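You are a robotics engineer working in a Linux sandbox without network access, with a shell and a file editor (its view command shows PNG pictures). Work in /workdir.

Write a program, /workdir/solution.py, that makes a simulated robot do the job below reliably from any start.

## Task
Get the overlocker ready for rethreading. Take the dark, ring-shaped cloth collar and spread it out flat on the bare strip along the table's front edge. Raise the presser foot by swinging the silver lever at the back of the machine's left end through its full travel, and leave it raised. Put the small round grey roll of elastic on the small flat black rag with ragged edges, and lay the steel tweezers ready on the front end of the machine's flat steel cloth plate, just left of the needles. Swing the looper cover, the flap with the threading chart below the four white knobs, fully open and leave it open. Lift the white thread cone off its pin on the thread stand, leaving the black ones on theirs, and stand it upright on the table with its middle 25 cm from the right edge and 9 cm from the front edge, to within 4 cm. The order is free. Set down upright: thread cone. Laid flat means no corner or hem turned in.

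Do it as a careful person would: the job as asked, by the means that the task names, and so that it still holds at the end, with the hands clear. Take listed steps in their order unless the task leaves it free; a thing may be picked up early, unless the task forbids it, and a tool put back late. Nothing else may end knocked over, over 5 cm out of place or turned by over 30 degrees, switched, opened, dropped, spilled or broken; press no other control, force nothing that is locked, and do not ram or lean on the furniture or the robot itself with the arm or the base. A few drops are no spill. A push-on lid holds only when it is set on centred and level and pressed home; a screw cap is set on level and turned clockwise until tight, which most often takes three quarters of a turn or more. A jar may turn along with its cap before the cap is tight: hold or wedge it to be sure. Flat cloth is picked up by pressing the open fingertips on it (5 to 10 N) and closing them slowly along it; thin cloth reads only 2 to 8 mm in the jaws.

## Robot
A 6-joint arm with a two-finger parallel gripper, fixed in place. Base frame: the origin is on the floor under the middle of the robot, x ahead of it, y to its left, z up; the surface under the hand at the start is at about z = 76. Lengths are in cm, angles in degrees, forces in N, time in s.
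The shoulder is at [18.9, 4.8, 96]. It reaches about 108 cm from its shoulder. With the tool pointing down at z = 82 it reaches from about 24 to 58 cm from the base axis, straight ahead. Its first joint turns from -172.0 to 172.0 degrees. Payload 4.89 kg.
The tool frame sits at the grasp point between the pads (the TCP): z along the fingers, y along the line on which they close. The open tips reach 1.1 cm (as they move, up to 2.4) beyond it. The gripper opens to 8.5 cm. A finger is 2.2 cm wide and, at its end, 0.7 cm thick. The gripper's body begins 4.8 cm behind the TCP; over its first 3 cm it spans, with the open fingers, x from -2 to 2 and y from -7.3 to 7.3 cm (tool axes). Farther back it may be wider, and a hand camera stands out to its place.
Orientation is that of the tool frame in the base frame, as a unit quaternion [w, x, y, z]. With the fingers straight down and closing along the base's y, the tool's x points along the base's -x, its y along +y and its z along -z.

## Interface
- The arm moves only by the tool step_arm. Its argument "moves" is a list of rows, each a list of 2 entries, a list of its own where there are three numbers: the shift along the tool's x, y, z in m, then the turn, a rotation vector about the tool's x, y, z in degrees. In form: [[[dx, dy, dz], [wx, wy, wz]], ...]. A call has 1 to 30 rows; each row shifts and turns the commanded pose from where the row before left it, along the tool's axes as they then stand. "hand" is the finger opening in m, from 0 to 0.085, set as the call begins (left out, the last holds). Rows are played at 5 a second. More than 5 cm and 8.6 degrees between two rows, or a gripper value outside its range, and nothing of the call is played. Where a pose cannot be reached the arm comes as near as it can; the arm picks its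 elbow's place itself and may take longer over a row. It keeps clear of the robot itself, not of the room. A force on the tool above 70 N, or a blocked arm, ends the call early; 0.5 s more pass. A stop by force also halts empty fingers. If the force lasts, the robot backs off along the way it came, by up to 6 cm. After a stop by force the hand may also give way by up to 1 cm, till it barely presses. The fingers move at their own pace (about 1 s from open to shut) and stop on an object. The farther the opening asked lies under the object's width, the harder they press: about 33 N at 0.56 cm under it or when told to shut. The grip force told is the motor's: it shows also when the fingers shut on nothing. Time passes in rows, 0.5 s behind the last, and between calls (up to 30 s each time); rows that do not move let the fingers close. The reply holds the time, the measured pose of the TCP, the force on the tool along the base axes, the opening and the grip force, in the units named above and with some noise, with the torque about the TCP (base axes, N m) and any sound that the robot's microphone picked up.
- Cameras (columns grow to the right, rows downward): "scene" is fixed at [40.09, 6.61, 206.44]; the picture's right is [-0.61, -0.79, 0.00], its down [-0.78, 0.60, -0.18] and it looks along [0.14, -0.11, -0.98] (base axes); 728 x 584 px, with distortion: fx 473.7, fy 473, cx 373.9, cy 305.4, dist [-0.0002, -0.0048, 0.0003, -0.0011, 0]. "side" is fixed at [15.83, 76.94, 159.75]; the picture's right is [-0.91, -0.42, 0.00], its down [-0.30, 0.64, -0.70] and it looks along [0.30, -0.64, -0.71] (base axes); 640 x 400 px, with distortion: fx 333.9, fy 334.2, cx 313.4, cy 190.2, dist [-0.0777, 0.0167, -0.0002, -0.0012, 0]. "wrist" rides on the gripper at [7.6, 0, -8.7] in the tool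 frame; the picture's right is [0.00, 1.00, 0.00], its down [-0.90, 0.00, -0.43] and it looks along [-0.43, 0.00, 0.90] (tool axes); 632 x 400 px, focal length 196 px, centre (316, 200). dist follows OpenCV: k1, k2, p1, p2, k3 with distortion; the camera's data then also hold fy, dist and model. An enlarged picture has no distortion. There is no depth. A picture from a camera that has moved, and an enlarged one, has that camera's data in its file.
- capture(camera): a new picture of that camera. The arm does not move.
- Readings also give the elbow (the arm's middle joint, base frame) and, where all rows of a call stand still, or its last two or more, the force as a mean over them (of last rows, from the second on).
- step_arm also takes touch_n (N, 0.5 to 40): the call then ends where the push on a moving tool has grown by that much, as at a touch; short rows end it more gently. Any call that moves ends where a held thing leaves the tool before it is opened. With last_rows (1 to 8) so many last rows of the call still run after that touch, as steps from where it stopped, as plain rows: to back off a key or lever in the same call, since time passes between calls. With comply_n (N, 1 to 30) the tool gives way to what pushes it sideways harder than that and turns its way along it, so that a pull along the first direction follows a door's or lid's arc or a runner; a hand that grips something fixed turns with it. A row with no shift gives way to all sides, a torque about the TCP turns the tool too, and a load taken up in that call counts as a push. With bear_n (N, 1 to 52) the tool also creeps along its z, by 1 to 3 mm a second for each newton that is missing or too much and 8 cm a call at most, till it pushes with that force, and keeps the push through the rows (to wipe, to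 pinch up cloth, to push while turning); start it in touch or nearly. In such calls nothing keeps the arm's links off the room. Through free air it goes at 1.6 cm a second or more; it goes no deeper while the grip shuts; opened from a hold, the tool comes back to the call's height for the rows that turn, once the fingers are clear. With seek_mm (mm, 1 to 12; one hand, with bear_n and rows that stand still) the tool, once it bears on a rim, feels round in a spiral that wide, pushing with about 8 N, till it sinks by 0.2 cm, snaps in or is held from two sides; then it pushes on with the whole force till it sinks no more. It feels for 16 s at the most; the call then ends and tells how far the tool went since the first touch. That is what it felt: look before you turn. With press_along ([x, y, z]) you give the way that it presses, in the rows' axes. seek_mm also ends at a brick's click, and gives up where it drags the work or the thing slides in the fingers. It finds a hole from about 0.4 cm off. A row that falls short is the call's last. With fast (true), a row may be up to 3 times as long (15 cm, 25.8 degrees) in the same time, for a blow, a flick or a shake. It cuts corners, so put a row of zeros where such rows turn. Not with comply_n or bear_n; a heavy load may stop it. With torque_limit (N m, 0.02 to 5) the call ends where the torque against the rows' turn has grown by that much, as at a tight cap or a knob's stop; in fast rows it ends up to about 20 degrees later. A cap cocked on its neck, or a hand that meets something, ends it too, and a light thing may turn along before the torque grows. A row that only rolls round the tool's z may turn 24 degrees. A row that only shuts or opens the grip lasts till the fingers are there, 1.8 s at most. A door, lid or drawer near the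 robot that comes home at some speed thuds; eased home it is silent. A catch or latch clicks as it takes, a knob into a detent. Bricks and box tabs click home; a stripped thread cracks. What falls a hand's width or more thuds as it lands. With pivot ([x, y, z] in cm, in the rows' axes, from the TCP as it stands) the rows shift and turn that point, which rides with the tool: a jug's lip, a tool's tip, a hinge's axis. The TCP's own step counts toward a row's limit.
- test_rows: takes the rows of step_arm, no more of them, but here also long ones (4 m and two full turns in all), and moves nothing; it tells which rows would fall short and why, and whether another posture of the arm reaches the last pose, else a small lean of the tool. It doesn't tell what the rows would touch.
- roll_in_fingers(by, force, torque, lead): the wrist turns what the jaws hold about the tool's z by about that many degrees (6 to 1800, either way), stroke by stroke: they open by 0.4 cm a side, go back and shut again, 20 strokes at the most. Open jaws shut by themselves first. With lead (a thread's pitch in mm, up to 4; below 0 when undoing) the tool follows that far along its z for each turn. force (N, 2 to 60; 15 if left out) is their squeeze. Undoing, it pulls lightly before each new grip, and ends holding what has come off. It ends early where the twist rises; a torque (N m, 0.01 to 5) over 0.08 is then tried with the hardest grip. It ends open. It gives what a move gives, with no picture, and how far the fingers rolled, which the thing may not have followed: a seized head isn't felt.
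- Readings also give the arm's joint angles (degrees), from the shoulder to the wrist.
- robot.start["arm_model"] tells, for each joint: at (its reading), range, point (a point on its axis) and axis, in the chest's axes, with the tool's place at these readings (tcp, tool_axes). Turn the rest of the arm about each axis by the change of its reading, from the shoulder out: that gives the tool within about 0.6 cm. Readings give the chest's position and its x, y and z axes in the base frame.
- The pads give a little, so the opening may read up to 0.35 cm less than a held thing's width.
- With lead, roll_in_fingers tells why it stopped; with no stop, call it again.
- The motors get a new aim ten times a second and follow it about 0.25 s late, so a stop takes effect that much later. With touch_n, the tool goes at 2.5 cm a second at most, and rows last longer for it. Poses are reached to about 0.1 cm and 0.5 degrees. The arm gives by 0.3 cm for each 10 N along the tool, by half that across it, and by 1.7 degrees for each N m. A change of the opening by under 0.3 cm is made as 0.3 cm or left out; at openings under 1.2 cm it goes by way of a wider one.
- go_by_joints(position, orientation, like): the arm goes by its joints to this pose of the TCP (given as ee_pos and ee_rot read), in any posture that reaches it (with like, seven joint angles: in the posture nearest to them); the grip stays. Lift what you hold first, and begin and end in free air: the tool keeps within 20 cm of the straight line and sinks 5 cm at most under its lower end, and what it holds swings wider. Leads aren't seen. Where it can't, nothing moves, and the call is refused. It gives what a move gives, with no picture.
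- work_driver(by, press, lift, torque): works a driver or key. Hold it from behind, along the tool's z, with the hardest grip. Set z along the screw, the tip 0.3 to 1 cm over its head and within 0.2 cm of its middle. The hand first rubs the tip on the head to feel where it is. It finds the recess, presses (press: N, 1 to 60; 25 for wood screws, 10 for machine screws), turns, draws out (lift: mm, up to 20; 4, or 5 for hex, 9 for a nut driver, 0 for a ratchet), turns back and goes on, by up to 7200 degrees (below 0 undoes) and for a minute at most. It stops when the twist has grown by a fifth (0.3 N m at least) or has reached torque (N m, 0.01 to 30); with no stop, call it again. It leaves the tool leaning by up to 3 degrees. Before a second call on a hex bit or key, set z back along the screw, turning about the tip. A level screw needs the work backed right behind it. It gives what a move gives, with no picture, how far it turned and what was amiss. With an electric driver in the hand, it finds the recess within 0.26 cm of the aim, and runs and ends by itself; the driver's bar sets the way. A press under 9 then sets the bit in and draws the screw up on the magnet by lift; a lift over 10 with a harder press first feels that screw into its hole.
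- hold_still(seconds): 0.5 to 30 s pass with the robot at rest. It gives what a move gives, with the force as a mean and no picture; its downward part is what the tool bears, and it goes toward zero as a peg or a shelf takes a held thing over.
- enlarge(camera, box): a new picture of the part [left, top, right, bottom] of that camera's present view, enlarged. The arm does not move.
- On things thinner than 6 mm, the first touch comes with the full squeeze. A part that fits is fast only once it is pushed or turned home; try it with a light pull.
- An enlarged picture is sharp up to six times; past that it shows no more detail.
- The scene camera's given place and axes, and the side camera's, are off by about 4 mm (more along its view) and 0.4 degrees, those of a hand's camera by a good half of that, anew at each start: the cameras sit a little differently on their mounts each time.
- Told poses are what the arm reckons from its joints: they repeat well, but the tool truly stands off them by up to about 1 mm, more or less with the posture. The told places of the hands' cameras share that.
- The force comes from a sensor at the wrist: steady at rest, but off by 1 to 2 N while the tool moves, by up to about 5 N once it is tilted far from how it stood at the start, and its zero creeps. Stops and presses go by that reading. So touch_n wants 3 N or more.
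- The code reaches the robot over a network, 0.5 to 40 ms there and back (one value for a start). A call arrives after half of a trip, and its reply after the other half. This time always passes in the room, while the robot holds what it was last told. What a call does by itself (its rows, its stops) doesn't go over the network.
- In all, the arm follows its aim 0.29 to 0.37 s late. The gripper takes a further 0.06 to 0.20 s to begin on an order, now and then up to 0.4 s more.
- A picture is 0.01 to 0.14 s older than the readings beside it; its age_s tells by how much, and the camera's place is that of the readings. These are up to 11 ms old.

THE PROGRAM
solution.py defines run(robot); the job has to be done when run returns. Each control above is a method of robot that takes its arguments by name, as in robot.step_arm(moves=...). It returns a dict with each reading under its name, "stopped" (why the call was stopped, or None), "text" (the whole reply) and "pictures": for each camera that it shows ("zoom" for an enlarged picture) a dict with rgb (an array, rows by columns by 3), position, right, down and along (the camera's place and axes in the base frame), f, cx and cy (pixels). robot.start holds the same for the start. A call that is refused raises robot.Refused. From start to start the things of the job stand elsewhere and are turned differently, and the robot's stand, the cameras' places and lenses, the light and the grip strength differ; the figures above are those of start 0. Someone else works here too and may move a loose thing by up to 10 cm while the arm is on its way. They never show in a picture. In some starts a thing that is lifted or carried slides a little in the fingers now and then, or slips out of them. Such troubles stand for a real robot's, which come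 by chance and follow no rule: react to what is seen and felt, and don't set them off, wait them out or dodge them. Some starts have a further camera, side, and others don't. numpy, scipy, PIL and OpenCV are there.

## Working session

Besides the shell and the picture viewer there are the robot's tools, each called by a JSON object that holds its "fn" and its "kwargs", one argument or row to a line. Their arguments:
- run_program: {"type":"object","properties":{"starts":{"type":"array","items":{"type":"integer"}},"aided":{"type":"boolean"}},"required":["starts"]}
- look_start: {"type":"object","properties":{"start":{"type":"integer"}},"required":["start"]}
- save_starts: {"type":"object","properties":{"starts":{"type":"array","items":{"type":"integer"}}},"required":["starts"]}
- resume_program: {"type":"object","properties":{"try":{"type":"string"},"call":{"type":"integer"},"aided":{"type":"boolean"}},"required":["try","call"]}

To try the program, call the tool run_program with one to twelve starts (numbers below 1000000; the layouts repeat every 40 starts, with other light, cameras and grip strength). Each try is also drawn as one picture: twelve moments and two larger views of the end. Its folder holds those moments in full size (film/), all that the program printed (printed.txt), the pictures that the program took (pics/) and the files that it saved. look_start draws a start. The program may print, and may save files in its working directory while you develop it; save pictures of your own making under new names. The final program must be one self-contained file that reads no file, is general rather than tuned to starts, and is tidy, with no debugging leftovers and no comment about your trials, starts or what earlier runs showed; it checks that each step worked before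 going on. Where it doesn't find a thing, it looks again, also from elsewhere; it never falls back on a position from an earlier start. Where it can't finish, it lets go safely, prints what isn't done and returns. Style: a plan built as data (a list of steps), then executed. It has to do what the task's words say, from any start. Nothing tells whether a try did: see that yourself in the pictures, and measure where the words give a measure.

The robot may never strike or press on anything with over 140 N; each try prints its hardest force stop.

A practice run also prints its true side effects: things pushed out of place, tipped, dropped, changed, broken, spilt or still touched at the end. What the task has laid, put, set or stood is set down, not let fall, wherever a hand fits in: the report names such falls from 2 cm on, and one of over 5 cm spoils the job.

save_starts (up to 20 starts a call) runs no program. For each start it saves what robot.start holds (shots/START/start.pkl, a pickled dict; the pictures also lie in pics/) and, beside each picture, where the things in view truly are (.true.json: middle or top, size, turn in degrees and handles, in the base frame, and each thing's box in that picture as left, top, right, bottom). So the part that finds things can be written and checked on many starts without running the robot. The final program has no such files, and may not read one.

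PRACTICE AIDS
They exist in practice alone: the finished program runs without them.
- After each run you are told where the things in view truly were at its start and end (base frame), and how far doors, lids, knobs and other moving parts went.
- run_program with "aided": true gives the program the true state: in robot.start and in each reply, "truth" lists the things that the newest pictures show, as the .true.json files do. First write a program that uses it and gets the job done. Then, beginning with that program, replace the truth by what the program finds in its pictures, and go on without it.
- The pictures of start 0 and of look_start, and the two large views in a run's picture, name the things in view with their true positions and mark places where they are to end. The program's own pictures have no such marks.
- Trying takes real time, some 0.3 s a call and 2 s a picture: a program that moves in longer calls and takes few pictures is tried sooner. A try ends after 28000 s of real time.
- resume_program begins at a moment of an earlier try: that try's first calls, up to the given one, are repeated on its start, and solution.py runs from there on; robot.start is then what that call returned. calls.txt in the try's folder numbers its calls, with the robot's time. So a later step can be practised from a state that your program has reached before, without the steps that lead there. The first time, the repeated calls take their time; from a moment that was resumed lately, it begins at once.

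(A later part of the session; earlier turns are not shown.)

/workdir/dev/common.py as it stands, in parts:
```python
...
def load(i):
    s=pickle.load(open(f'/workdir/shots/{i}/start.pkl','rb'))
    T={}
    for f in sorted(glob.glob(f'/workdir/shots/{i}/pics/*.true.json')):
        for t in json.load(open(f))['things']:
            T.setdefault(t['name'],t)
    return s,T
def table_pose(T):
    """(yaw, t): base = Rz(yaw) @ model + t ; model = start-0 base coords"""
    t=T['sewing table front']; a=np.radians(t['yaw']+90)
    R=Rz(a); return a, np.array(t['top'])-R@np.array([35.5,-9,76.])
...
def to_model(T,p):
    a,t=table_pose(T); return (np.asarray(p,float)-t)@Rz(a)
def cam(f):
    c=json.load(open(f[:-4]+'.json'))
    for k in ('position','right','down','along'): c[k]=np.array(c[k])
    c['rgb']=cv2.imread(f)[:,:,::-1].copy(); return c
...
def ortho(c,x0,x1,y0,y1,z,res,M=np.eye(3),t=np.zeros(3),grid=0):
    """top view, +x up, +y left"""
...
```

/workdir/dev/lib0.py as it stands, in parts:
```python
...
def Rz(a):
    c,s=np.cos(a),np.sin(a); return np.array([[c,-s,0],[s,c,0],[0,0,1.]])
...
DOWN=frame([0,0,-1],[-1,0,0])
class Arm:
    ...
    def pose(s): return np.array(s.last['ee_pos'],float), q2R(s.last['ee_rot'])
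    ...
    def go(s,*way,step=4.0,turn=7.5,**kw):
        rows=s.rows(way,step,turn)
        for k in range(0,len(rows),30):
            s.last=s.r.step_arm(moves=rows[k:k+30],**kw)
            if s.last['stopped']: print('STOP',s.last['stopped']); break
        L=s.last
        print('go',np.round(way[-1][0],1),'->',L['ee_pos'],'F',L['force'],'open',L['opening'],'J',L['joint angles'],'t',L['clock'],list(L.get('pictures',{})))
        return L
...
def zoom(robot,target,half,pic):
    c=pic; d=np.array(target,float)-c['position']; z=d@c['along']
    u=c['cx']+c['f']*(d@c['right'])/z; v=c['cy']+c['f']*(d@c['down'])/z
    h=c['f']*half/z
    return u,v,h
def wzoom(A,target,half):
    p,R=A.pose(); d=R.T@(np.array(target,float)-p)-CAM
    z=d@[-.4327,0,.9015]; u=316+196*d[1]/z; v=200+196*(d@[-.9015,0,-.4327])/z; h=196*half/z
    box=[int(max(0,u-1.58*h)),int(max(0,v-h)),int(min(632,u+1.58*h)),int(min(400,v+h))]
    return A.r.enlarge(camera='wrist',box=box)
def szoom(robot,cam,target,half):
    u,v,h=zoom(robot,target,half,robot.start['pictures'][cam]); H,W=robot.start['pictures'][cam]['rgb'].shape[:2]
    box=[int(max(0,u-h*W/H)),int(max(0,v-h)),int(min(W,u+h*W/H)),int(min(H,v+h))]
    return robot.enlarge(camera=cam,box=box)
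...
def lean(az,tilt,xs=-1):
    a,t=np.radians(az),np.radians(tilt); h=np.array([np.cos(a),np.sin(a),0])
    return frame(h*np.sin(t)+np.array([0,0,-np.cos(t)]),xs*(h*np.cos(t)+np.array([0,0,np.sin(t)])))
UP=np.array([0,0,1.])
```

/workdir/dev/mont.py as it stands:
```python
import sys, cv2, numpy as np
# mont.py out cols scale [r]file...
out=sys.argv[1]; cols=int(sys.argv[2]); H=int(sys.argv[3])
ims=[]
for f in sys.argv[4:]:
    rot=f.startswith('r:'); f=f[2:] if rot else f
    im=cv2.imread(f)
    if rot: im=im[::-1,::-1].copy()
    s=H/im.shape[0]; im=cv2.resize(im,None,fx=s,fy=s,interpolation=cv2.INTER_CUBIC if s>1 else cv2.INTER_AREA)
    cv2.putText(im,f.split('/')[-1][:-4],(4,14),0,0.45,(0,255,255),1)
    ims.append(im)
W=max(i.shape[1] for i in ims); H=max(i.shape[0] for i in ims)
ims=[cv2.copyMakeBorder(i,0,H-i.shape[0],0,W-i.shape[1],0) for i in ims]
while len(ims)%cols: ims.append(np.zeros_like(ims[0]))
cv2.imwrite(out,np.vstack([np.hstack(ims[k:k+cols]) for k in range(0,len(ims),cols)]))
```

View /workdir/dev/m.png

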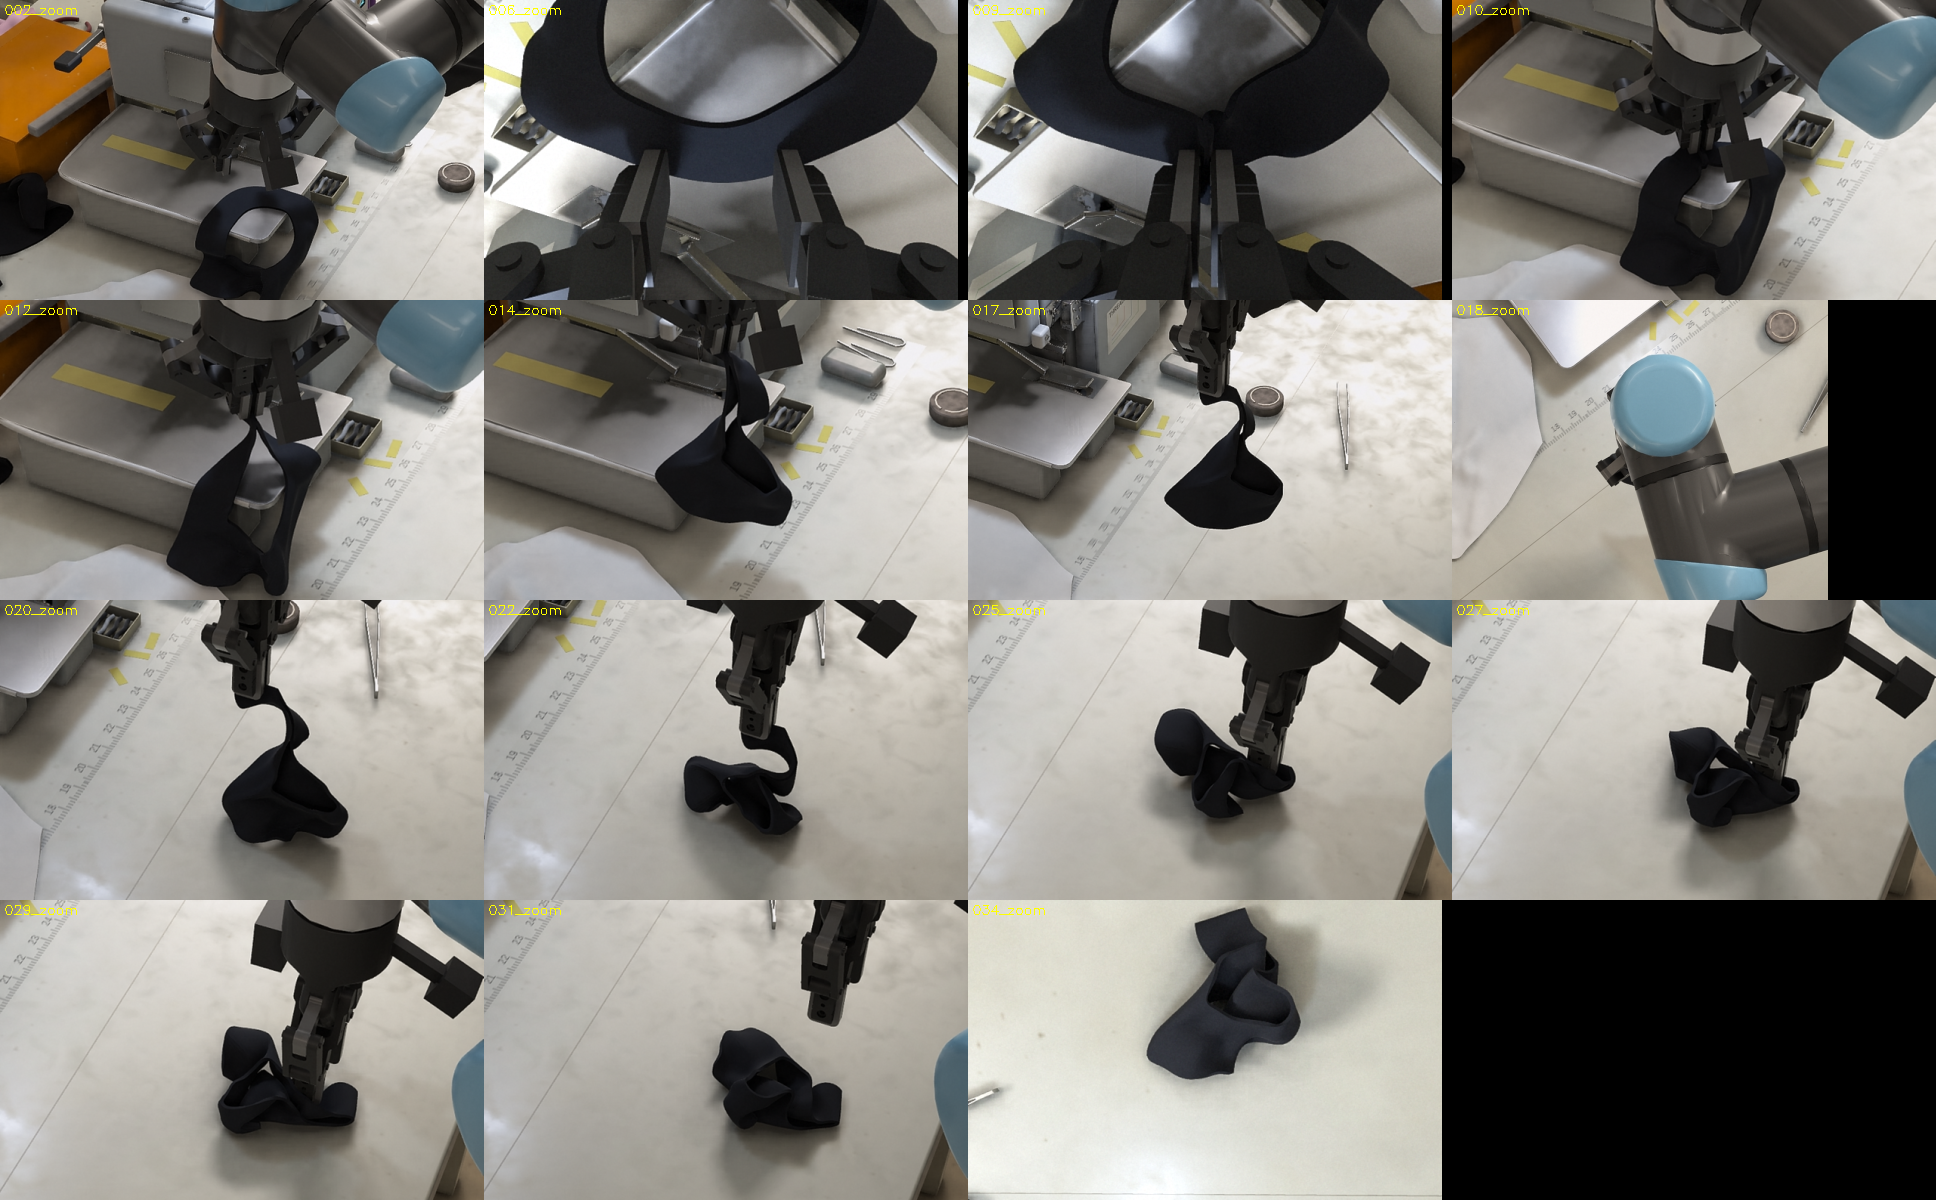

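```bash
cd /workdir; which gcc cc g++ clang tcc; python3 -c "import numba" ; python3 -c "import mujoco"; cd dev; python3 - <<'E'
from common import *
import json
d={}
for i in range(40):
    s,T=load(i); a,t=table_pose(T)
    d[i]=(s['ee_pos'],[round(float(a),5)]+np.round(t[:2],2).tolist())
    if abs(a)<.1 and abs(t[1]-10)<1 and abs(t[0])<1: print(i,np.round(to_model(T,s['pictures']['side']['position'])),s['pictures']['side']['f'])
open('starts_tab.py','w').write('STARTS='+repr(d)+'\n')
E
cat > lib1.py <<'E'
class X(Arm):
    """experiment helper: poses in model coordinates"""
    def __init__(s,robot,sid=None):
        Arm.__init__(s,robot)
        s.id=sid if sid is not None else min(STARTS,key=lambda i:np.linalg.norm(np.array(STARTS[i][0])-robot.start['ee_pos']))
        a,tx,ty=STARTS[s.id][1]; s.M=Rz(a); s.t=np.array([tx,ty,0]); s.quiet=False
    def b(s,p): return s.M@np.asarray(p,float)+s.t
    def m(s,p): return (np.asarray(p,float)-s.t)@s.M
    def now(s):
        p,R=s.pose(); return s.m(p),s.M.T@R
    def mv(s,*way,step=4.0,turn=7.5,**kw):
        rows=s.rows([(s.b(p),None if R is None else s.M@R) for p,R in way],step,turn)
        for k in range(0,len(rows),30):
            s.last=s.r.step_arm(moves=rows[k:k+30],**kw)
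            if s.last['stopped']: break
        L=s.last; p=s.now()[0]
        if not s.quiet or (np.linalg.norm(p-way[-1][0])>0.6 and not L['stopped']): print('mv',np.round(way[-1][0],1),'->',np.round(p,2),'F',L['force'],'op',L['opening'],'t',L['clock'],(L['stopped'] or '')[:50])
        return L
    def hold(s,n=1,**kw):
        s.last=s.r.step_arm(moves=[[[0,0,0],[0,0,0]]]*n,**kw); L=s.last
        if not s.quiet: print('hold',np.round(s.now()[0],2),'F',L['force'],'op',L['opening'],L['grasp_force'])
        return L
    def downax(s): return (s.pose()[1].T@-UP).tolist()
    def tr(s,r,tag,*names):
        for t in r.get('truth',[]) or []:
            if t['name']=='collar' and 'collar' in names: print('  ',tag,'open',t['lies_open'],'top',t['top_z'],'c',np.round(s.m(t['centre']),1),'own',np.round([s.m(c) for c in t['own_corners']],1).tolist())
            elif t['name'] in names: print('  ',tag,t['name'],np.round(s.m(t['centre']),1),{k:t[k] for k in ('now','yaw','tilt') if k in t})
    def side(s,t,half=11,tag='',names=('collar',),cam='side'):
        s.tr(szoom(s.r,cam,s.b(t),half),tag,*names)
    def wrist(s,t,half=11,tag='',names=('collar',)):
        s.tr(wzoom(s,s.b(t),half),tag,*names)
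def tipz(op): return np.interp(op,[0,2,3.5,5,7,8.5],[2.4,2.38,2.3,2.1,1.65,1.1])
E
cat > mk.sh <<'E'
#!/bin/bash
cat /workdir/dev/lib0.py /workdir/dev/starts_tab.py /workdir/dev/lib1.py "$@" > /workdir/solution.py
E
cat > e4.py <<'E'
def pinch(A,c,R,op,via=None):
    c=np.array(c,float); tilt=np.degrees(np.arccos(-R[2,2])); p=c-(0.66*R[:,0] if tilt>5 else 0)-tipz(op)*R[:,2]
    A.mv(*([(via,R)] if via else []),(p+3*UP,R),hand=op/100)
    A.mv((p-1*UP,R),step=0.5,touch_n=4)
    A.hold(3,bear_n=6,press_along=A.downax())
    A.hold(4,bear_n=6,press_along=A.downax(),hand=0.0)
    return A.now()[0]
def release(A,op=0.05):
    p,R=A.now()
    A.mv((p-2*UP,R),step=0.4,touch_n=4)
    A.hold(5,bear_n=4,press_along=A.downax(),hand=op)
    p,R=A.now(); A.mv((p+6*UP,R),step=1.5)
def top(A,c):
    A.mv(([c[0]+6,c[1],96],DOWN),hand=0.085); A.wrist([c[0],c[1],76],13,'END')
def run(robot):
    A=X(robot); A.quiet=True
    k={8:'A',10:'B',13:'C',16:'D'}[A.id]; print('EXP',k)
    A.mv(([45,-5,112],DOWN))
    if k in 'AB':
        R=lean(-45,25); p=pinch(A,[65.8,-5,82.6],R,3.5,[50,-5,100])
        A.mv((p+[-1,1,5],R),(p+[-5,3,12],R),step=1.5)
        R=lean(-90,0)
        A.mv(([36,32,97],R),step=3); A.side([36,32,87])
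        if k=='A':
            A.mv(([36,30,92],R),([36,22,84],R),step=1); A.side([36,26,80]); A.mv(([36,14,79.3],R),step=1)
        else:
            A.mv(([36,30,93],R),([36,12,86],R),step=2); A.side([36,16,80]); A.mv(([36,0,79.3],R),step=2)
        c=A.now()[0]+[0,7,0]; c[2]=77; A.side(c)
        release(A,0.06); A.side(c); top(A,c)
    if k=='C':
        R=lean(0,30); p=pinch(A,[63.6,-6.2,82.6],R,2.4,[50,-5,100]); A.wrist([63.6,-6.2,82.6],6)
        A.mv((p+[-1,1,5],R),(p+[-5,3,12],R),step=1.5)
        R=lean(0,0)
        A.mv(([36,32,97],R),step=3); A.side([36,32,87])
        A.mv(([36,30,92],R),([36,22,84],R),step=1); A.side([36,26,80]); A.mv(([36,14,79.3],R),step=1)
        c=A.now()[0]+[0,7,0]; c[2]=77; A.side(c)
        release(A,0.03); A.side(c); top(A,c)
    if k=='D':
        R=lean(-45,20); p=pinch(A,[58.6,1.2,76.1],R,4.0,[50,-2,100]); A.side([61,-1,79])
        A.mv((p+[-4,0,1],R),step=1); A.side([58,-1,79])
        A.mv((p+[-10,1,1],R),step=1); A.side([55,-1,78])
        A.mv((p+[-22,10,0.7],lean(-30,0)),step=1.5)
        c=A.now()[0]+[6,-4,0]; c[2]=77; A.side(c)
        release(A,0.06); A.side(c); top(A,c)
E
./mk.sh e4.py
```

```text
8 [ 43.  78. 165.] 346.5
10 [  8.  61. 176.] 341.6
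13 [ 13.  78. 159.] 340.1
16 [  2.  75. 158.] 353.3
18 [ 10. 105. 183.] 449.8
23 [ 41.  62. 182.] 321.2
25 [-58. -87. 232.] 519.9
26 [ 29. 132. 217.] 519.9
27 [ 10.  66. 170.] 320.1
28 [ 14.  69. 169.] 320.7
29 [ -6.  89. 191.] 457.6
33 [ 35.  88. 152.] 355.6
37 [ 35.  80. 161.] 335.8
which: no gcc in (/usr/local/sbin:/usr/local/bin:/usr/sbin:/usr/bin:/sbin:/bin)
which: no cc in (/usr/local/sbin:/usr/local/bin:/usr/sbin:/usr/bin:/sbin:/bin)
which: no g++ in (/usr/local/sbin:/usr/local/bin:/usr/sbin:/usr/bin:/sbin:/bin)
which: no clang in (/usr/local/sbin:/usr/local/bin:/usr/sbin:/usr/bin:/sbin:/bin)
which: no tcc in (/usr/local/sbin:/usr/local/bin:/usr/sbin:/usr/bin:/sbin:/bin)
Traceback (most recent call last):
  File "<string>", line 1, in <module>
    import numba
ModuleNotFoundError: No module named 'numba'
```

{"fn": "run_program", "kwargs": {
  "starts": [8,10,13,16],
  "aided": true
}}

```text
start 8: the program ran to its end; ended at 32 s after 18 calls; force stops 0; side effects: none; picture: runs/006_start8/film.png
truly, at the start (base frame, cm): collar middle [63.3, 8.1, 80.2], its own corners [[61.8, 10.7, 76.1], [60.1, 3.6, 77.1], [66.8, 3.4, 82.6], [68.8, 12.5, 76.3]], 67% lying open; sewing table front top [35.5, 1.0, 76.0], turned -90.0 degrees; foot lifter lever middle [83.0, 4.8, 95.0], turned to -0.0 degrees (shut 0.0, open 40.0); elastic roll middle [53.0, -22.9, 76.6], turned 179.0 degrees; rag middle [60.3, -37.3, 76.2], its own corners [[58.2, -28.6, 76.1], [55.4, -43.9, 76.2], [66.0, -44.8, 76.1], [64.4, -30.1, 76.1]], 100% lying open; tweezers middle [45.7, -18.7, 76.4], turned 61.0 degrees; cloth plate top [66.0, 3.0, 82.5], turned -90.0 degrees; looper cover middle [66.7, -13.3, 84.5], turned to -0.0 degrees (shut 0.0, open 80.0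); part-used thread cone middle [78.2, -47.4, 98.4], turned -30.0 degrees; lamp head middle [65.2, -2.2, 108.6], turned to 0.0 degrees (shut -50.0, open 50.0); foot pressure screw middle [75.8, -1.0, 100.6], turned to 0.0 degrees (shut -180.0, open 180.0)
truly, at the end (base frame, cm): collar middle [35.1, 30.1, 76.8], its own corners [[31.9, 35.7, 76.2], [35.4, 30.7, 76.1], [35.8, 22.5, 76.4], [41.0, 36.5, 76.1]], 89% lying open; sewing table front top [35.5, 1.0, 76.0], turned -90.0 degrees; foot lifter lever middle [83.0, 4.8, 95.0], turned to -0.0 degrees (shut 0.0, open 40.0); elastic roll middle [53.0, -22.9, 76.6], turned 179.0 degrees; rag middle [60.3, -37.3, 76.2], its own corners [[58.2, -28.6, 76.1], [55.4, -43.9, 76.2], [66.0, -44.8, 76.1], [64.4, -30.1, 76.1]], 100% lying open; tweezers middle [45.7, -18.7, 76.4], turned 61.0 degrees; cloth plate top [66.0, 3.0, 82.5], turned -90.0 degrees; looper cover middle [66.7, -13.3, 84.5], turned to -0.0 degrees (shut 0.0, open 80.0); part-used thread cone middle [78.2, -47.4, 98.4], turned -30.0 degrees; shirt front piece middle [66.5, 28.0, 76.3], its own corners [[54.1, 39.9, 76.3], [57.5, 16.8, 76.3], [83.1, 21.8, 76.1], [72.7, 37.2, 76.5]], 100% lying open; lamp head middle [65.2, -2.2, 108.6], turned to 0.0 degrees (shut -50.0, open 50.0); needle bar middle [69.1, -1.6, 87.6], slid to 0.0 (shut 0.0, open 2.0)
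truly, parts that move: foot lifter lever turns from 0 (shut) to 40 (open) degrees: -0 at the start, -0 to -0 on the way, -0 at the end; looper cover turns from 0 (shut) to 80 (open) degrees: -0 at the start, -0 to -0 on the way, -0 at the end; lamp head turns from -50 (shut) to 50 (open) degrees: 0 at the start, 0 to 0 on the way, 0 at the end; foot pressure screw turns from -180 (shut) to 180 (open) degrees: 0 at the start, 0 to 0 on the way, 0 at the end; left needle tension knob turns from -120 (shut) to 120 (open) degrees: 0 at the start, 0 to 0 on the way, 0 at the end; right needle tension knob turns from -120 (shut) to 120 (open) degrees: 0 at the start, 0 to 0 on the way, 0 at the end; needle bar slides from 0 (shut) to 20 (open) mm: 0 at the start, 0 to 0 on the way, 0 at the end; upper looper tension knob turns from -120 (shut) to 120 (open) degrees: 0 at the start, 0 to 0 on the way, 0 at the end
EXP A
    open 0.32 top 96.3 c [35.4 35.  90.2] own [[34.0, 36.6, 83.6], [33.6, 32.3, 88.3], [35.8, 30.7, 95.1], [40.2, 31.7, 86.9]]
    open 0.41 top 83.1 c [35.3 27.1 79.3] own [[34.7, 31.4, 76.4], [34.5, 26.3, 76.1], [36.0, 20.6, 81.9], [39.3, 25.9, 76.1]]
    open 0.81 top 78.8 c [35.2 20.2 76.9] own [[31.9, 26.0, 76.2], [35.5, 21.4, 76.1], [36.0, 12.7, 77.1], [41.0, 26.4, 76.1]]
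    open 0.89 top 78.9 c [35.1 20.1 76.8] own [[31.9, 25.7, 76.2], [35.4, 20.7, 76.1], [35.8, 12.5, 76.4], [41.0, 26.5, 76.1]]
   END open 0.89 top 78.9 c [35.1 20.1 76.8] own [[31.9, 25.7, 76.2], [35.4, 20.7, 76.1], [35.8, 12.5, 76.4], [41.0, 26.5, 76.1]]

start 10: the program ran to its end; ended at 34 s after 18 calls; force stops 0; side effects: none; picture: runs/006_start10/film.png
truly, at the start (base frame, cm): collar middle [63.3, 8.1, 80.2], its own corners [[61.8, 10.7, 76.1], [60.1, 3.6, 77.1], [66.8, 3.4, 82.6], [68.8, 12.4, 76.3]], 67% lying open; sewing table front top [35.5, 1.0, 76.0], turned -90.0 degrees; foot lifter lever middle [83.0, 4.8, 95.0], turned to -0.0 degrees (shut 0.0, open 40.0); elastic roll middle [46.5, -11.4, 76.6], turned -48.0 degrees; rag middle [60.2, -37.3, 76.2], its own corners [[58.2, -28.6, 76.1], [55.3, -43.9, 76.2], [65.9, -44.8, 76.1], [64.4, -30.1, 76.1]], 100% lying open; tweezers middle [57.2, -17.4, 76.4], turned -82.0 degrees; cloth plate top [66.0, 3.0, 82.5], turned -90.0 degrees; looper cover middle [66.7, -13.4, 84.5], turned to -0.0 degrees (shut 0.0, open 80.0); part-used thread cone middle [78.2, -47.4, 98.4], turned -30.0 degrees; lamp head middle [65.2, -2.2, 108.6], turned to 0.0 degrees (shut -50.0, open 50.0); foot pressure screw middle [75.8, -1.0, 100.6], turned to 0.0 degrees (shut -180.0, open 180.0); left needle tension knob middle [65.8, -9.9, 93.7], turned to 0.0 degrees (shut -120.0, open 120.0)
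truly, at the end (base frame, cm): collar middle [36.7, 16.5, 76.5], its own corners [[32.7, 22.7, 76.7], [39.6, 19.0, 76.5], [37.0, 8.5, 77.1], [41.8, 22.3, 76.1]], 73% lying open; sewing table front top [35.5, 1.0, 76.0], turned -90.0 degrees; foot lifter lever middle [83.0, 4.8, 95.0], turned to -0.0 degrees (shut 0.0, open 40.0); elastic roll middle [46.5, -11.4, 76.6], turned -48.0 degrees; rag middle [60.2, -37.3, 76.2], its own corners [[58.2, -28.6, 76.1], [55.3, -43.9, 76.2], [65.9, -44.8, 76.1], [64.4, -30.1, 76.1]], 100% lying open; tweezers middle [57.2, -17.4, 76.4], turned -82.0 degrees; cloth plate top [66.0, 3.0, 82.5], turned -90.0 degrees; looper cover middle [66.7, -13.4, 84.5], turned to -0.0 degrees (shut 0.0, open 80.0); part-used thread cone middle [78.2, -47.4, 98.4], turned -30.0 degrees; lamp head middle [65.2, -2.2, 108.6], turned to 0.0 degrees (shut -50.0, open 50.0); shirt front piece middle [66.5, 28.0, 76.3], its own corners [[54.1, 39.9, 76.3], [57.5, 16.7, 76.3], [83.1, 21.7, 76.1], [72.7, 37.2, 76.5]], 100% lying open; needle bar middle [69.1, -1.6, 87.6], slid to 0.0 (shut 0.0, open 2.0); left needle tension knob middle [65.8, -9.9, 93.7], turned to 0.0 degrees (shut -120.0, open 120.0); cloth trimming middle [63.0, -6.8, 76.6]; trimmings tray middle [63.4, -6.8, 76.6], turned -90.0 degrees; right needle tension knob middle [65.8, -13.1, 93.7], turned to 0.0 degrees (shut -120.0, open 120.0)
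truly, parts that move: foot lifter lever turns from 0 (shut) to 40 (open) degrees: -0 at the start, -0 to -0 on the way, -0 at the end; looper cover turns from 0 (shut) to 80 (open) degrees: -0 at the start, -0 to -0 on the way, -0 at the end; lamp head turns from -50 (shut) to 50 (open) degrees: 0 at the start, 0 to 0 on the way, 0 at the end; foot pressure screw turns from -180 (shut) to 180 (open) degrees: 0 at the start, 0 to 0 on the way, 0 at the end; left needle tension knob turns from -120 (shut) to 120 (open) degrees: 0 at the start, 0 to 0 on the way, 0 at the end; right needle tension knob turns from -120 (shut) to 120 (open) degrees: 0 at the start, 0 to 0 on the way, 0 at the end; needle bar slides from 0 (shut) to 20 (open) mm: 0 at the start, 0 to 0 on the way, 0 at the end; upper looper tension knob turns from -120 (shut) to 120 (open) degrees: 0 at the start, 0 to 0 on the way, 0 at the end
EXP B
    open 0.31 top 95.5 c [35.8 35.2 89.8] own [[35.0, 38.2, 83.4], [35.0, 32.3, 87.7], [35.9, 31.0, 93.6], [38.3, 30.5, 85.8]]
    open 0.6 top 84.4 c [35.5 16.4 79.4] own [[32.5, 22.0, 76.4], [37.4, 16.0, 76.3], [35.8, 11.0, 82.5], [41.1, 18.7, 76.1]]
    open 0.69 top 77.9 c [35.9  6.7 76.6] own [[32.7, 13.4, 76.7], [39.1, 8.8, 76.6], [35.9, -1.1, 76.1], [41.6, 11.7, 76.1]]
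    open 0.73 top 77.5 c [36.7  6.5 76.5] own [[32.7, 12.7, 76.7], [39.6, 9.0, 76.5], [37.0, -1.5, 77.1], [41.8, 12.3, 76.1]]
   END open 0.73 top 77.5 c [36.7  6.5 76.5] own [[32.7, 12.7, 76.7], [39.6, 9.0, 76.5], [37.0, -1.5, 77.1], [41.8, 12.3, 76.1]]

start 13: the program ran to its end; ended at 35 s after 19 calls; force stops 0; side effects: none; picture: runs/006_start13/film.png
truly, at the start (base frame, cm): collar middle [63.3, 8.1, 80.2], its own corners [[61.8, 10.7, 76.1], [60.1, 3.6, 77.1], [66.8, 3.4, 82.6], [68.8, 12.4, 76.3]], 67% lying open; sewing table front top [35.5, 1.0, 76.0], turned -90.0 degrees; foot lifter lever middle [83.0, 4.8, 95.0], turned to -0.0 degrees (shut 0.0, open 40.0); elastic roll middle [52.3, -15.0, 76.6], turned -13.0 degrees; rag middle [60.2, -37.3, 76.2], its own corners [[58.2, -28.6, 76.1], [55.3, -43.9, 76.2], [65.9, -44.8, 76.1], [64.4, -30.1, 76.1]], 100% lying open; tweezers middle [40.8, -11.6, 76.4], turned 130.0 degrees; cloth plate top [66.0, 3.0, 82.5], turned -90.0 degrees; looper cover middle [66.7, -13.4, 84.5], turned to -0.0 degrees (shut 0.0, open 80.0); part-used thread cone middle [78.2, -47.4, 98.4], turned -30.0 degrees
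truly, at the end (base frame, cm): collar middle [34.6, 30.4, 76.5], its own corners [[29.3, 36.4, 76.6], [35.8, 27.2, 77.2], [38.6, 24.3, 76.2], [38.0, 39.5, 76.1]], 100% lying open; sewing table front top [35.5, 1.0, 76.0], turned -90.0 degrees; foot lifter lever middle [83.0, 4.8, 95.0], turned to -0.0 degrees (shut 0.0, open 40.0); elastic roll middle [52.3, -15.0, 76.6], turned -13.0 degrees; rag middle [60.2, -37.3, 76.2], its own corners [[58.2, -28.6, 76.1], [55.3, -43.9, 76.2], [65.9, -44.8, 76.1], [64.4, -30.1, 76.1]], 100% lying open; tweezers middle [40.8, -11.6, 76.4], turned 130.0 degrees; cloth plate top [66.0, 3.0, 82.5], turned -90.0 degrees; looper cover middle [66.7, -13.4, 84.5], turned to -0.0 degrees (shut 0.0, open 80.0); part-used thread cone middle [78.2, -47.4, 98.4], turned -30.0 degrees; shirt front piece middle [66.5, 28.0, 76.3], its own corners [[54.1, 39.9, 76.3], [57.5, 16.7, 76.3], [83.1, 21.7, 76.1], [72.7, 37.2, 76.5]], 100% lying open; lamp head middle [65.2, -2.2, 108.6], turned to 0.0 degrees (shut -50.0, open 50.0); needle bar middle [69.1, -1.6, 87.6], slid to 0.0 (shut 0.0, open 2.0)
truly, parts that move: foot lifter lever turns from 0 (shut) to 40 (open) degrees: -0 at the start, -0 to -0 on the way, -0 at the end; looper cover turns from 0 (shut) to 80 (open) degrees: -0 at the start, -0 to -0 on the way, -0 at the end; lamp head turns from -50 (shut) to 50 (open) degrees: 0 at the start, 0 to 0 on the way, 0 at the end; left needle tension knob turns from -120 (shut) to 120 (open) degrees: 0 at the start, 0 to 0 on the way, 0 at the end; right needle tension knob turns from -120 (shut) to 120 (open) degrees: 0 at the start, 0 to 0 on the way, 0 at the end; foot pressure screw turns from -180 (shut) to 180 (open) degrees: 0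 at the start, 0 to 0 on the way, 0 at the end; needle bar slides from 0 (shut) to 20 (open) mm: 0 at the start, 0 to 0 on the way, 0 at the end; upper looper tension knob turns from -120 (shut) to 120 (open) degrees: 0 at the start, 0 to 0 on the way, 0 at the end
EXP C
    open 0.53 top 83.4 c [63.  -2.3 80.4] own [[61.7, 0.4, 76.1], [61.2, -7.3, 78.0], [66.4, -6.6, 82.7], [68.4, 2.3, 76.3]]
    open 0.34 top 95.5 c [34.7 32.4 88.1] own [[30.8, 32.7, 81.6], [32.6, 28.2, 91.1], [37.2, 30.1, 93.7], [39.4, 33.4, 79.3]]
    open 0.79 top 82.2 c [33.9 25.6 77.8] own [[29.1, 31.6, 76.5], [35.2, 22.0, 76.7], [37.3, 20.2, 79.7], [38.0, 33.6, 76.1]]
    open 0.94 top 78.0 c [34.6 20.3 76.6] own [[29.4, 26.3, 76.4], [36.1, 17.2, 76.1], [38.1, 14.0, 76.1], [38.0, 29.4, 76.1]]
    open 1.0 top 78.0 c [34.6 20.4 76.5] own [[29.3, 26.4, 76.6], [35.8, 17.2, 77.2], [38.6, 14.3, 76.2], [38.0, 29.5, 76.1]]
   END open 1.0 top 78.0 c [34.6 20.4 76.5] own [[29.3, 26.4, 76.6], [35.8, 17.2, 77.2], [38.6, 14.3, 76.2], [38.0, 29.5, 76.1]]

start 16: the program ran to its end; ended at 23 s after 18 calls; force stops 0; side effects: none; picture: runs/006_start16/film.png
truly, at the start (base frame, cm): collar middle [63.3, 8.1, 80.2], its own corners [[61.8, 10.7, 76.1], [60.1, 3.6, 77.1], [66.8, 3.4, 82.6], [68.8, 12.4, 76.3]], 67% lying open; sewing table front top [35.5, 1.0, 76.0], turned -90.0 degrees; foot lifter lever middle [83.0, 4.8, 95.0], turned to -0.0 degrees (shut 0.0, open 40.0); elastic roll middle [45.1, -12.8, 76.6], turned -109.0 degrees; rag middle [60.2, -37.3, 76.2], its own corners [[58.2, -28.6, 76.1], [55.3, -43.9, 76.2], [65.9, -44.8, 76.1], [64.4, -30.1, 76.1]], 100% lying open; tweezers middle [57.2, -17.4, 76.4], turned -82.0 degrees; cloth plate top [66.0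, 3.0, 82.5], turned -90.0 degrees; looper cover middle [66.7, -13.4, 84.5], turned to -0.0 degrees (shut 0.0, open 80.0); part-used thread cone middle [78.2, -47.4, 98.4], turned -30.0 degrees; lamp head middle [65.2, -2.2, 108.6], turned to 0.0 degrees (shut -50.0, open 50.0)
truly, at the end (base frame, cm): collar middle [40.9, 20.1, 77.5], its own corners [[39.4, 19.1, 76.4], [38.1, 15.3, 77.1], [44.0, 18.2, 79.0], [45.7, 22.6, 76.1]], 50% lying open; sewing table front top [35.5, 1.0, 76.0], turned -90.0 degrees; foot lifter lever middle [83.0, 4.8, 95.0], turned to -0.0 degrees (shut 0.0, open 40.0); elastic roll middle [45.1, -12.8, 76.6], turned -109.0 degrees; rag middle [60.2, -37.3, 76.2], its own corners [[58.2, -28.6, 76.1], [55.3, -43.9, 76.2], [65.9, -44.8, 76.1], [64.4, -30.1, 76.1]], 100% lying open; tweezers middle [57.2, -17.4, 76.4], turned -82.0 degrees; cloth plate top [66.0, 3.0, 82.5], turned -90.0 degrees; looper cover middle [66.7, -13.4, 84.5], turned to -0.0 degrees (shut 0.0, open 80.0); part-used thread cone middle [78.2, -47.4, 98.4], turned -30.0 degrees; shirt front piece middle [66.5, 28.0, 76.3], its own corners [[54.1, 39.9, 76.3], [57.5, 16.7, 76.3], [83.1, 21.7, 76.1], [72.7, 37.2, 76.5]], 100% lying open; lamp head middle [65.2, -2.2, 108.6], turned to 0.0 degrees (shut -50.0, open 50.0); needle bar middle [69.1, -1.6, 87.6], slid to 0.0 (shut 0.0, open 2.0); left needle tension knob middle [65.8, -9.9, 93.7], turned to 0.0 degrees (shut -120.0, open 120.0); foot pressure screw middle [75.8, -1.0, 100.6], turned to 0.0 degrees (shut -180.0, open 180.0); cloth trimming middle [62.2, -6.8, 76.6]; cloth trimming middle [63.0, -6.8, 76.6]
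truly, parts that move: foot lifter lever turns from 0 (shut) to 40 (open) degrees: -0 at the start, -0 to -0 on the way, -0 at the end; looper cover turns from 0 (shut) to 80 (open) degrees: -0 at the start, -0 to -0 on the way, -0 at the end; lamp head turns from -50 (shut) to 50 (open) degrees: 0 at the start, 0 to 0 on the way, 0 at the end; left needle tension knob turns from -120 (shut) to 120 (open) degrees: 0 at the start, 0 to 0 on the way, 0 at the end; right needle tension knob turns from -120 (shut) to 120 (open) degrees: 0 at the start, 0 to 0 on the way, 0 at the end; foot pressure screw turns from -180 (shut) to 180 (open) degrees: 0 at the start, 0 to 0 on the way, 0 at the end; upper looper tension knob turns from -120 (shut) to 120 (open) degrees: 0 at the start, 0 to 0 on the way, 0 at the end; needle bar slides from 0 (shut) to 20 (open) mm: 0 at the start, 0 to 0 on the way, 0 at the end
EXP D
    open 0.49 top 82.7 c [62.2 -1.8 79.5] own [[61.5, -1.5, 76.2], [59.4, -5.8, 76.1], [64.9, -5.6, 82.6], [65.7, 2.7, 76.3]]
    open 0.49 top 80.2 c [58.9 -0.2 77.8] own [[57.4, -1.5, 77.1], [55.9, -5.7, 77.4], [62.4, -1.5, 78.9], [63.1, 3.2, 76.1]]
    open 0.51 top 80.1 c [52.9  0.6 77.8] own [[51.4, -0.5, 77.0], [49.8, -4.6, 77.3], [56.4, -0.6, 79.7], [57.8, 2.7, 76.1]]
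    open 0.47 top 79.6 c [40.9 10.1 77.5] own [[39.2, 9.8, 76.1], [37.5, 5.9, 77.2], [43.7, 7.9, 79.0], [46.0, 12.1, 76.1]]
    open 0.5 top 79.5 c [40.9 10.1 77.5] own [[39.4, 9.1, 76.4], [38.1, 5.3, 77.1], [44.0, 8.2, 79.0], [45.7, 12.6, 76.1]]
   END open 0.5 top 79.5 c [40.9 10.1 77.5] own [[39.4, 9.1, 76.4], [38.1, 5.3, 77.1], [44.0, 8.2, 79.0], [45.7, 12.6, 76.1]]
```

```bash
cd /workdir; python3 -c "import mujoco; print(mujoco.__version__)"; python3 dev/mont.py dev/m.png 5 240 $(ls runs/006_start8/pics/*zoom.png) $(ls runs/006_start10/pics/*zoom.png) $(ls runs/006_start13/pics/*zoom.png | tail -5) $(ls runs/006_start16/pics/*zoom.png | tail -5)
```

```text
3.10.0
```

View /workdir/dev/m.png

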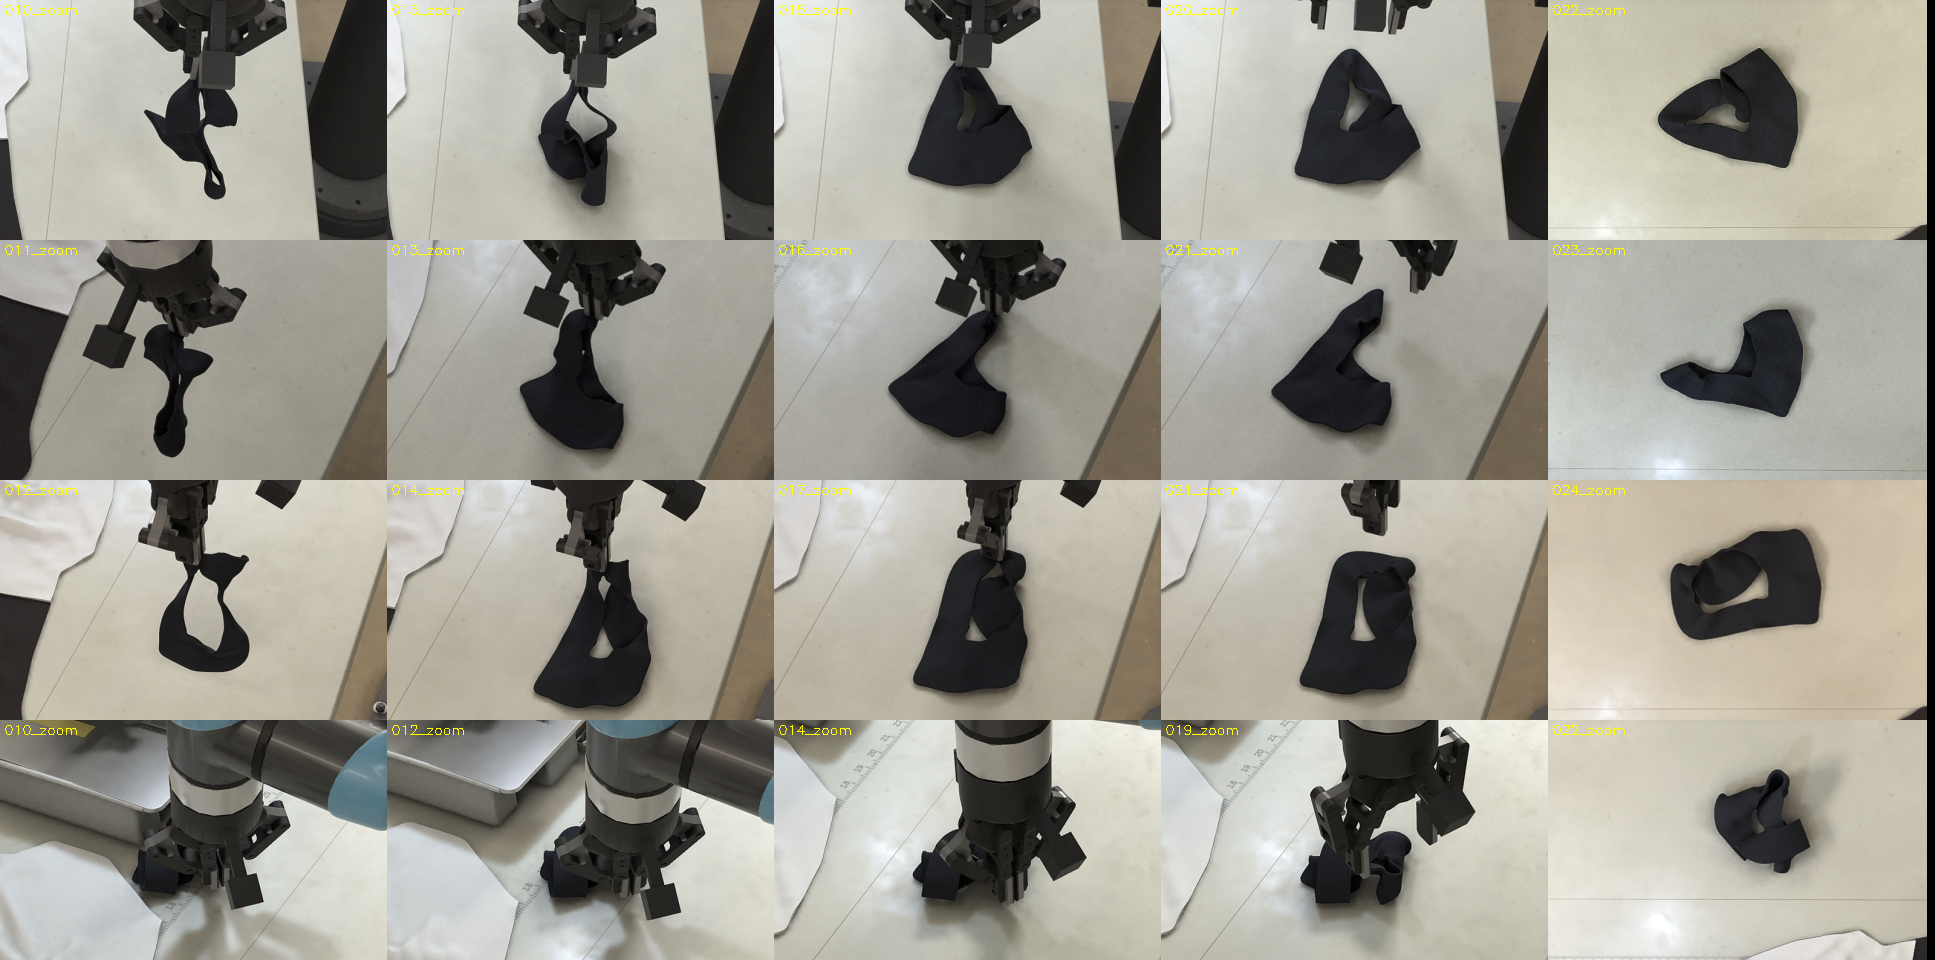

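```bash
cd /workdir/dev; tail -4 ../runs/006_start13/calls.txt; python3 -c "
from common import *
a=ortho(cam('/workdir/runs/006_start13/pics/024_zoom.png'),24,46,8,34,76.3,0.05,t=np.array([0,10,0]),grid=2)
cv2.imwrite('m.png',a)"
```

```text
16 33.8 s step_arm
17 33.8 s enlarge
18 35.3 s step_arm
19 35.3 s enlarge
```

View /workdir/dev/m.png

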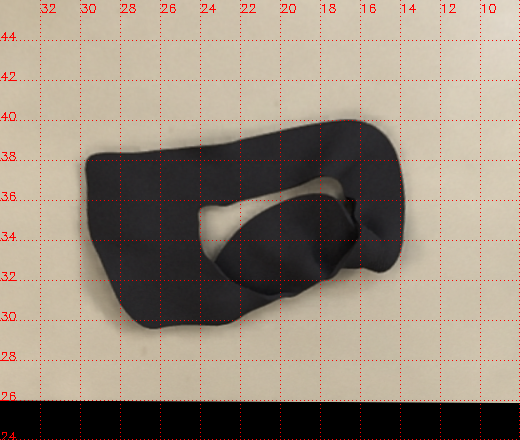

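```bash
cd /workdir/dev; cat > cl.py <<'E'
def pinch(A,c,R,op,via=None,bear=6):
    c=np.array(c,float); tilt=np.degrees(np.arccos(min(1,-R[2,2]))); p=c-(0.66*R[:,0] if tilt>5 else 0)-tipz(op)*R[:,2]
    A.mv(*([(via,R)] if via else []),(p+3*UP,R),hand=op/100)
    A.mv((p-1*UP,R),step=0.5,touch_n=4)
    A.hold(3,bear_n=bear,press_along=A.downax())
    A.hold(4,bear_n=bear,press_along=A.downax(),hand=0.0)
    return A.now()[0]
def release(A,op=0.05):
    p,R=A.now()
    A.mv((p-2*UP,R),step=0.4,touch_n=4)
    A.hold(5,bear_n=4,press_along=A.downax(),hand=op)
    p,R=A.now(); A.mv((p+6*UP,R),step=1.5)
def top(A,c,tag='END'):
    A.mv(([c[0]+6,c[1],92],DOWN),hand=0.085); A.wrist([c[0],c[1],76],13,tag)
E
cat > e5.py <<'E'
def run(robot):
    A=X(robot,13); c=[34,21,76]
    R=lean(-90,0)
    A.mv(([34.8,22.8,84],R),hand=0.0)
    A.mv(([34.8,22.8,77],R),step=0.5,touch_n=3)
    z0=A.now()[0][2]
    for op in (2,4,6):
        A.mv(([34.8-op/4,22.8,z0+0.1-2.4+tipz(op)],R),hand=op/100); A.hold(3)
    A.side(c)
    A.mv(([33.3,19,z0-0.4],R),step=0.5); A.side(c)
    A.mv(([33.3,19,86],R),step=1.5)
    top(A,c)
E
./mk.sh cl.py e5.py
```

```text
(no output)
```

{"fn": "resume_program", "kwargs": {
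  "try": "runs/006_start13",
  "call": 19,
  "aided": true
}}

```text
start 13: the program crashed; ended at 50 s after 8 calls; force stops 0; side effects: collar is still touched; picture: runs/007_start13/film.png
truly, at the start (base frame, cm): collar middle [63.3, 8.1, 80.2], its own corners [[61.8, 10.7, 76.1], [60.1, 3.6, 77.1], [66.8, 3.4, 82.6], [68.8, 12.4, 76.3]], 67% lying open; sewing table front top [35.5, 1.0, 76.0], turned -90.0 degrees; foot lifter lever middle [83.0, 4.8, 95.0], turned to -0.0 degrees (shut 0.0, open 40.0); elastic roll middle [52.3, -15.0, 76.6], turned -13.0 degrees; rag middle [60.2, -37.3, 76.2], its own corners [[58.2, -28.6, 76.1], [55.3, -43.9, 76.2], [65.9, -44.8, 76.1], [64.4, -30.1, 76.1]], 100% lying open; tweezers middle [40.8, -11.6, 76.4], turned 130.0 degrees; cloth plate top [66.0, 3.0, 82.5], turned -90.0 degrees; looper cover middle [66.7, -13.4, 84.5], turned to -0.0 degrees (shut 0.0, open 80.0); part-used thread cone middle [78.2, -47.4, 98.4], turned -30.0 degrees
truly, at the end (base frame, cm): collar middle [33.3, 31.6, 76.7], its own corners [[28.7, 37.4, 76.3], [32.9, 27.9, 76.1], [38.7, 27.6, 76.1], [37.2, 36.8, 76.2]], 88% lying open; sewing table front top [35.5, 1.0, 76.0], turned -90.0 degrees; foot lifter lever middle [83.0, 4.8, 95.0], turned to -0.0 degrees (shut 0.0, open 40.0); elastic roll middle [52.3, -15.0, 76.6], turned -13.0 degrees; rag middle [60.2, -37.3, 76.2], its own corners [[58.2, -28.6, 76.1], [55.3, -43.9, 76.2], [65.9, -44.8, 76.1], [64.4, -30.1, 76.1]], 100% lying open; tweezers middle [40.8, -11.6, 76.4], turned 130.0 degrees; cloth plate top [66.0, 3.0, 82.5], turned -90.0 degrees; looper cover middle [66.7, -13.4, 84.5], turned to -0.0 degrees (shut 0.0, open 80.0); part-used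 thread cone middle [78.2, -47.4, 98.4], turned -30.0 degrees; shirt front piece middle [66.5, 28.0, 76.3], its own corners [[54.1, 39.9, 76.3], [57.5, 16.7, 76.3], [83.1, 21.7, 76.1], [72.7, 37.2, 76.5]], 100% lying open
truly, parts that move: foot lifter lever turns from 0 (shut) to 40 (open) degrees: -0 at the start, -0 to -0 on the way, -0 at the end; looper cover turns from 0 (shut) to 80 (open) degrees: -0 at the start, -0 to -0 on the way, -0 at the end; lamp head turns from -50 (shut) to 50 (open) degrees: 0 at the start, 0 to 0 on the way, 0 at the end; left needle tension knob turns from -120 (shut) to 120 (open) degrees: 0 at the start, 0 to 0 on the way, 0 at the end; right needle tension knob turns from -120 (shut) to 120 (open) degrees: 0 at the start, 0 to 0 on the way, 0 at the end; foot pressure screw turns from -180 (shut) to 180 (open) degrees: 0 at the start, 0 to 0 on the way, 0 at the end; needle bar slides from 0 (shut) to 20 (open) mm: 0 at the start, 0 to 0 on the way, 0 at the end; upper looper tension knob turns from -120 (shut) to 120 (open) degrees: 0 at the start, 0 to 0 on the way, 0 at the end
mv [34.8 22.8 84. ] -> [34.81 22.76 84.  ] F [0.4, 0.0, 0.0] op 0.0 t 38.4 
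mv [34.8 22.8 77. ] -> [34.87 22.82 78.61] F [0.4, -0.1, 1.5] op 0.0 t 41.7 stopped in row 14: the force on the tool changed b
mv [34.3 22.8 78.7] -> [34.23 22.76 78.65] F [0.4, -0.3, 0.5] op 2.01 t 43.3 
hold [34.23 22.76 78.65] F [0.3, -0.3, 0.4] op 2.01 0.0
mv [33.8 22.8 78.5] -> [33.82 22.78 78.56] F [0.2, -0.2, 0.0] op 3.97 t 46.1 
hold [33.82 22.78 78.56] F [0.5, -0.4, 0.0] op 3.97 0.2
mv [33.3 22.8 78.2] -> [33.28 22.81 78.16] F [0.8, -0.4, 0.9] op 5.95 t 49.0 
hold [33.28 22.81 78.16] F [0.9, -0.1, 1.0] op 5.95 0.1
Traceback (most recent call last):
  File "solution.py", line 119, in run
    A.side(c)
    ~~~~~~^^^
  File "solution.py", line 93, in side
    s.tr(szoom(s.r,cam,s.b(t),half),tag,*names)
         ~~~~~^^^^^^^^^^^^^^^^^^^^^
  File "solution.py", line 54, in szoom
    u,v,h=zoom(robot,target,half,robot.start['pictures'][cam]); H,W=robot.start['pictures'][cam]['rgb'].shape[:2]
                                 ~~~~~~~~~~~~~~~~~~~~~~~^^^^^
KeyError: 'side'
```

```bash
cd /workdir/dev; python3 - <<'E'
s=open('lib0.py').read()
s=s.replace("def szoom(robot,cam,target,half):\n    u,v,h=zoom(robot,target,half,robot.start['pictures'][cam]); H,W=robot.start['pictures'][cam]['rgb'].shape[:2]",
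"_PICS={}\ndef szoom(robot,cam,target,half):\n    if cam not in _PICS: _PICS[cam]=robot.start.get('pictures',{}).get(cam) or robot.capture(camera=cam)['pictures'][cam]\n    u,v,h=zoom(robot,target,half,_PICS[cam]); H,W=_PICS[cam]['rgb'].shape[:2]")
open('lib0.py','w').write(s)
E
cat > e5.py <<'E'
def run(robot):
    A=X(robot,13); c=[34,21,76]; A.quiet=True
    R=lean(-90,0)
    A.mv(([34.8,22.8,84],R),hand=0.0)
    A.mv(([34.8,22.8,77],R),step=0.5,touch_n=3)
    z0=A.now()[0][2]; A.side(c)
    for op in (2,4,6):
        A.mv(([34.8-op/4,22.8,z0+0.1-2.4+tipz(op)],R),hand=op/100); A.hold(3); A.side(c)
    A.mv(([33.3,22.8,86],R),step=1.5)
    top(A,c)
E
./mk.sh cl.py e5.py
```

```text
(no output)
```

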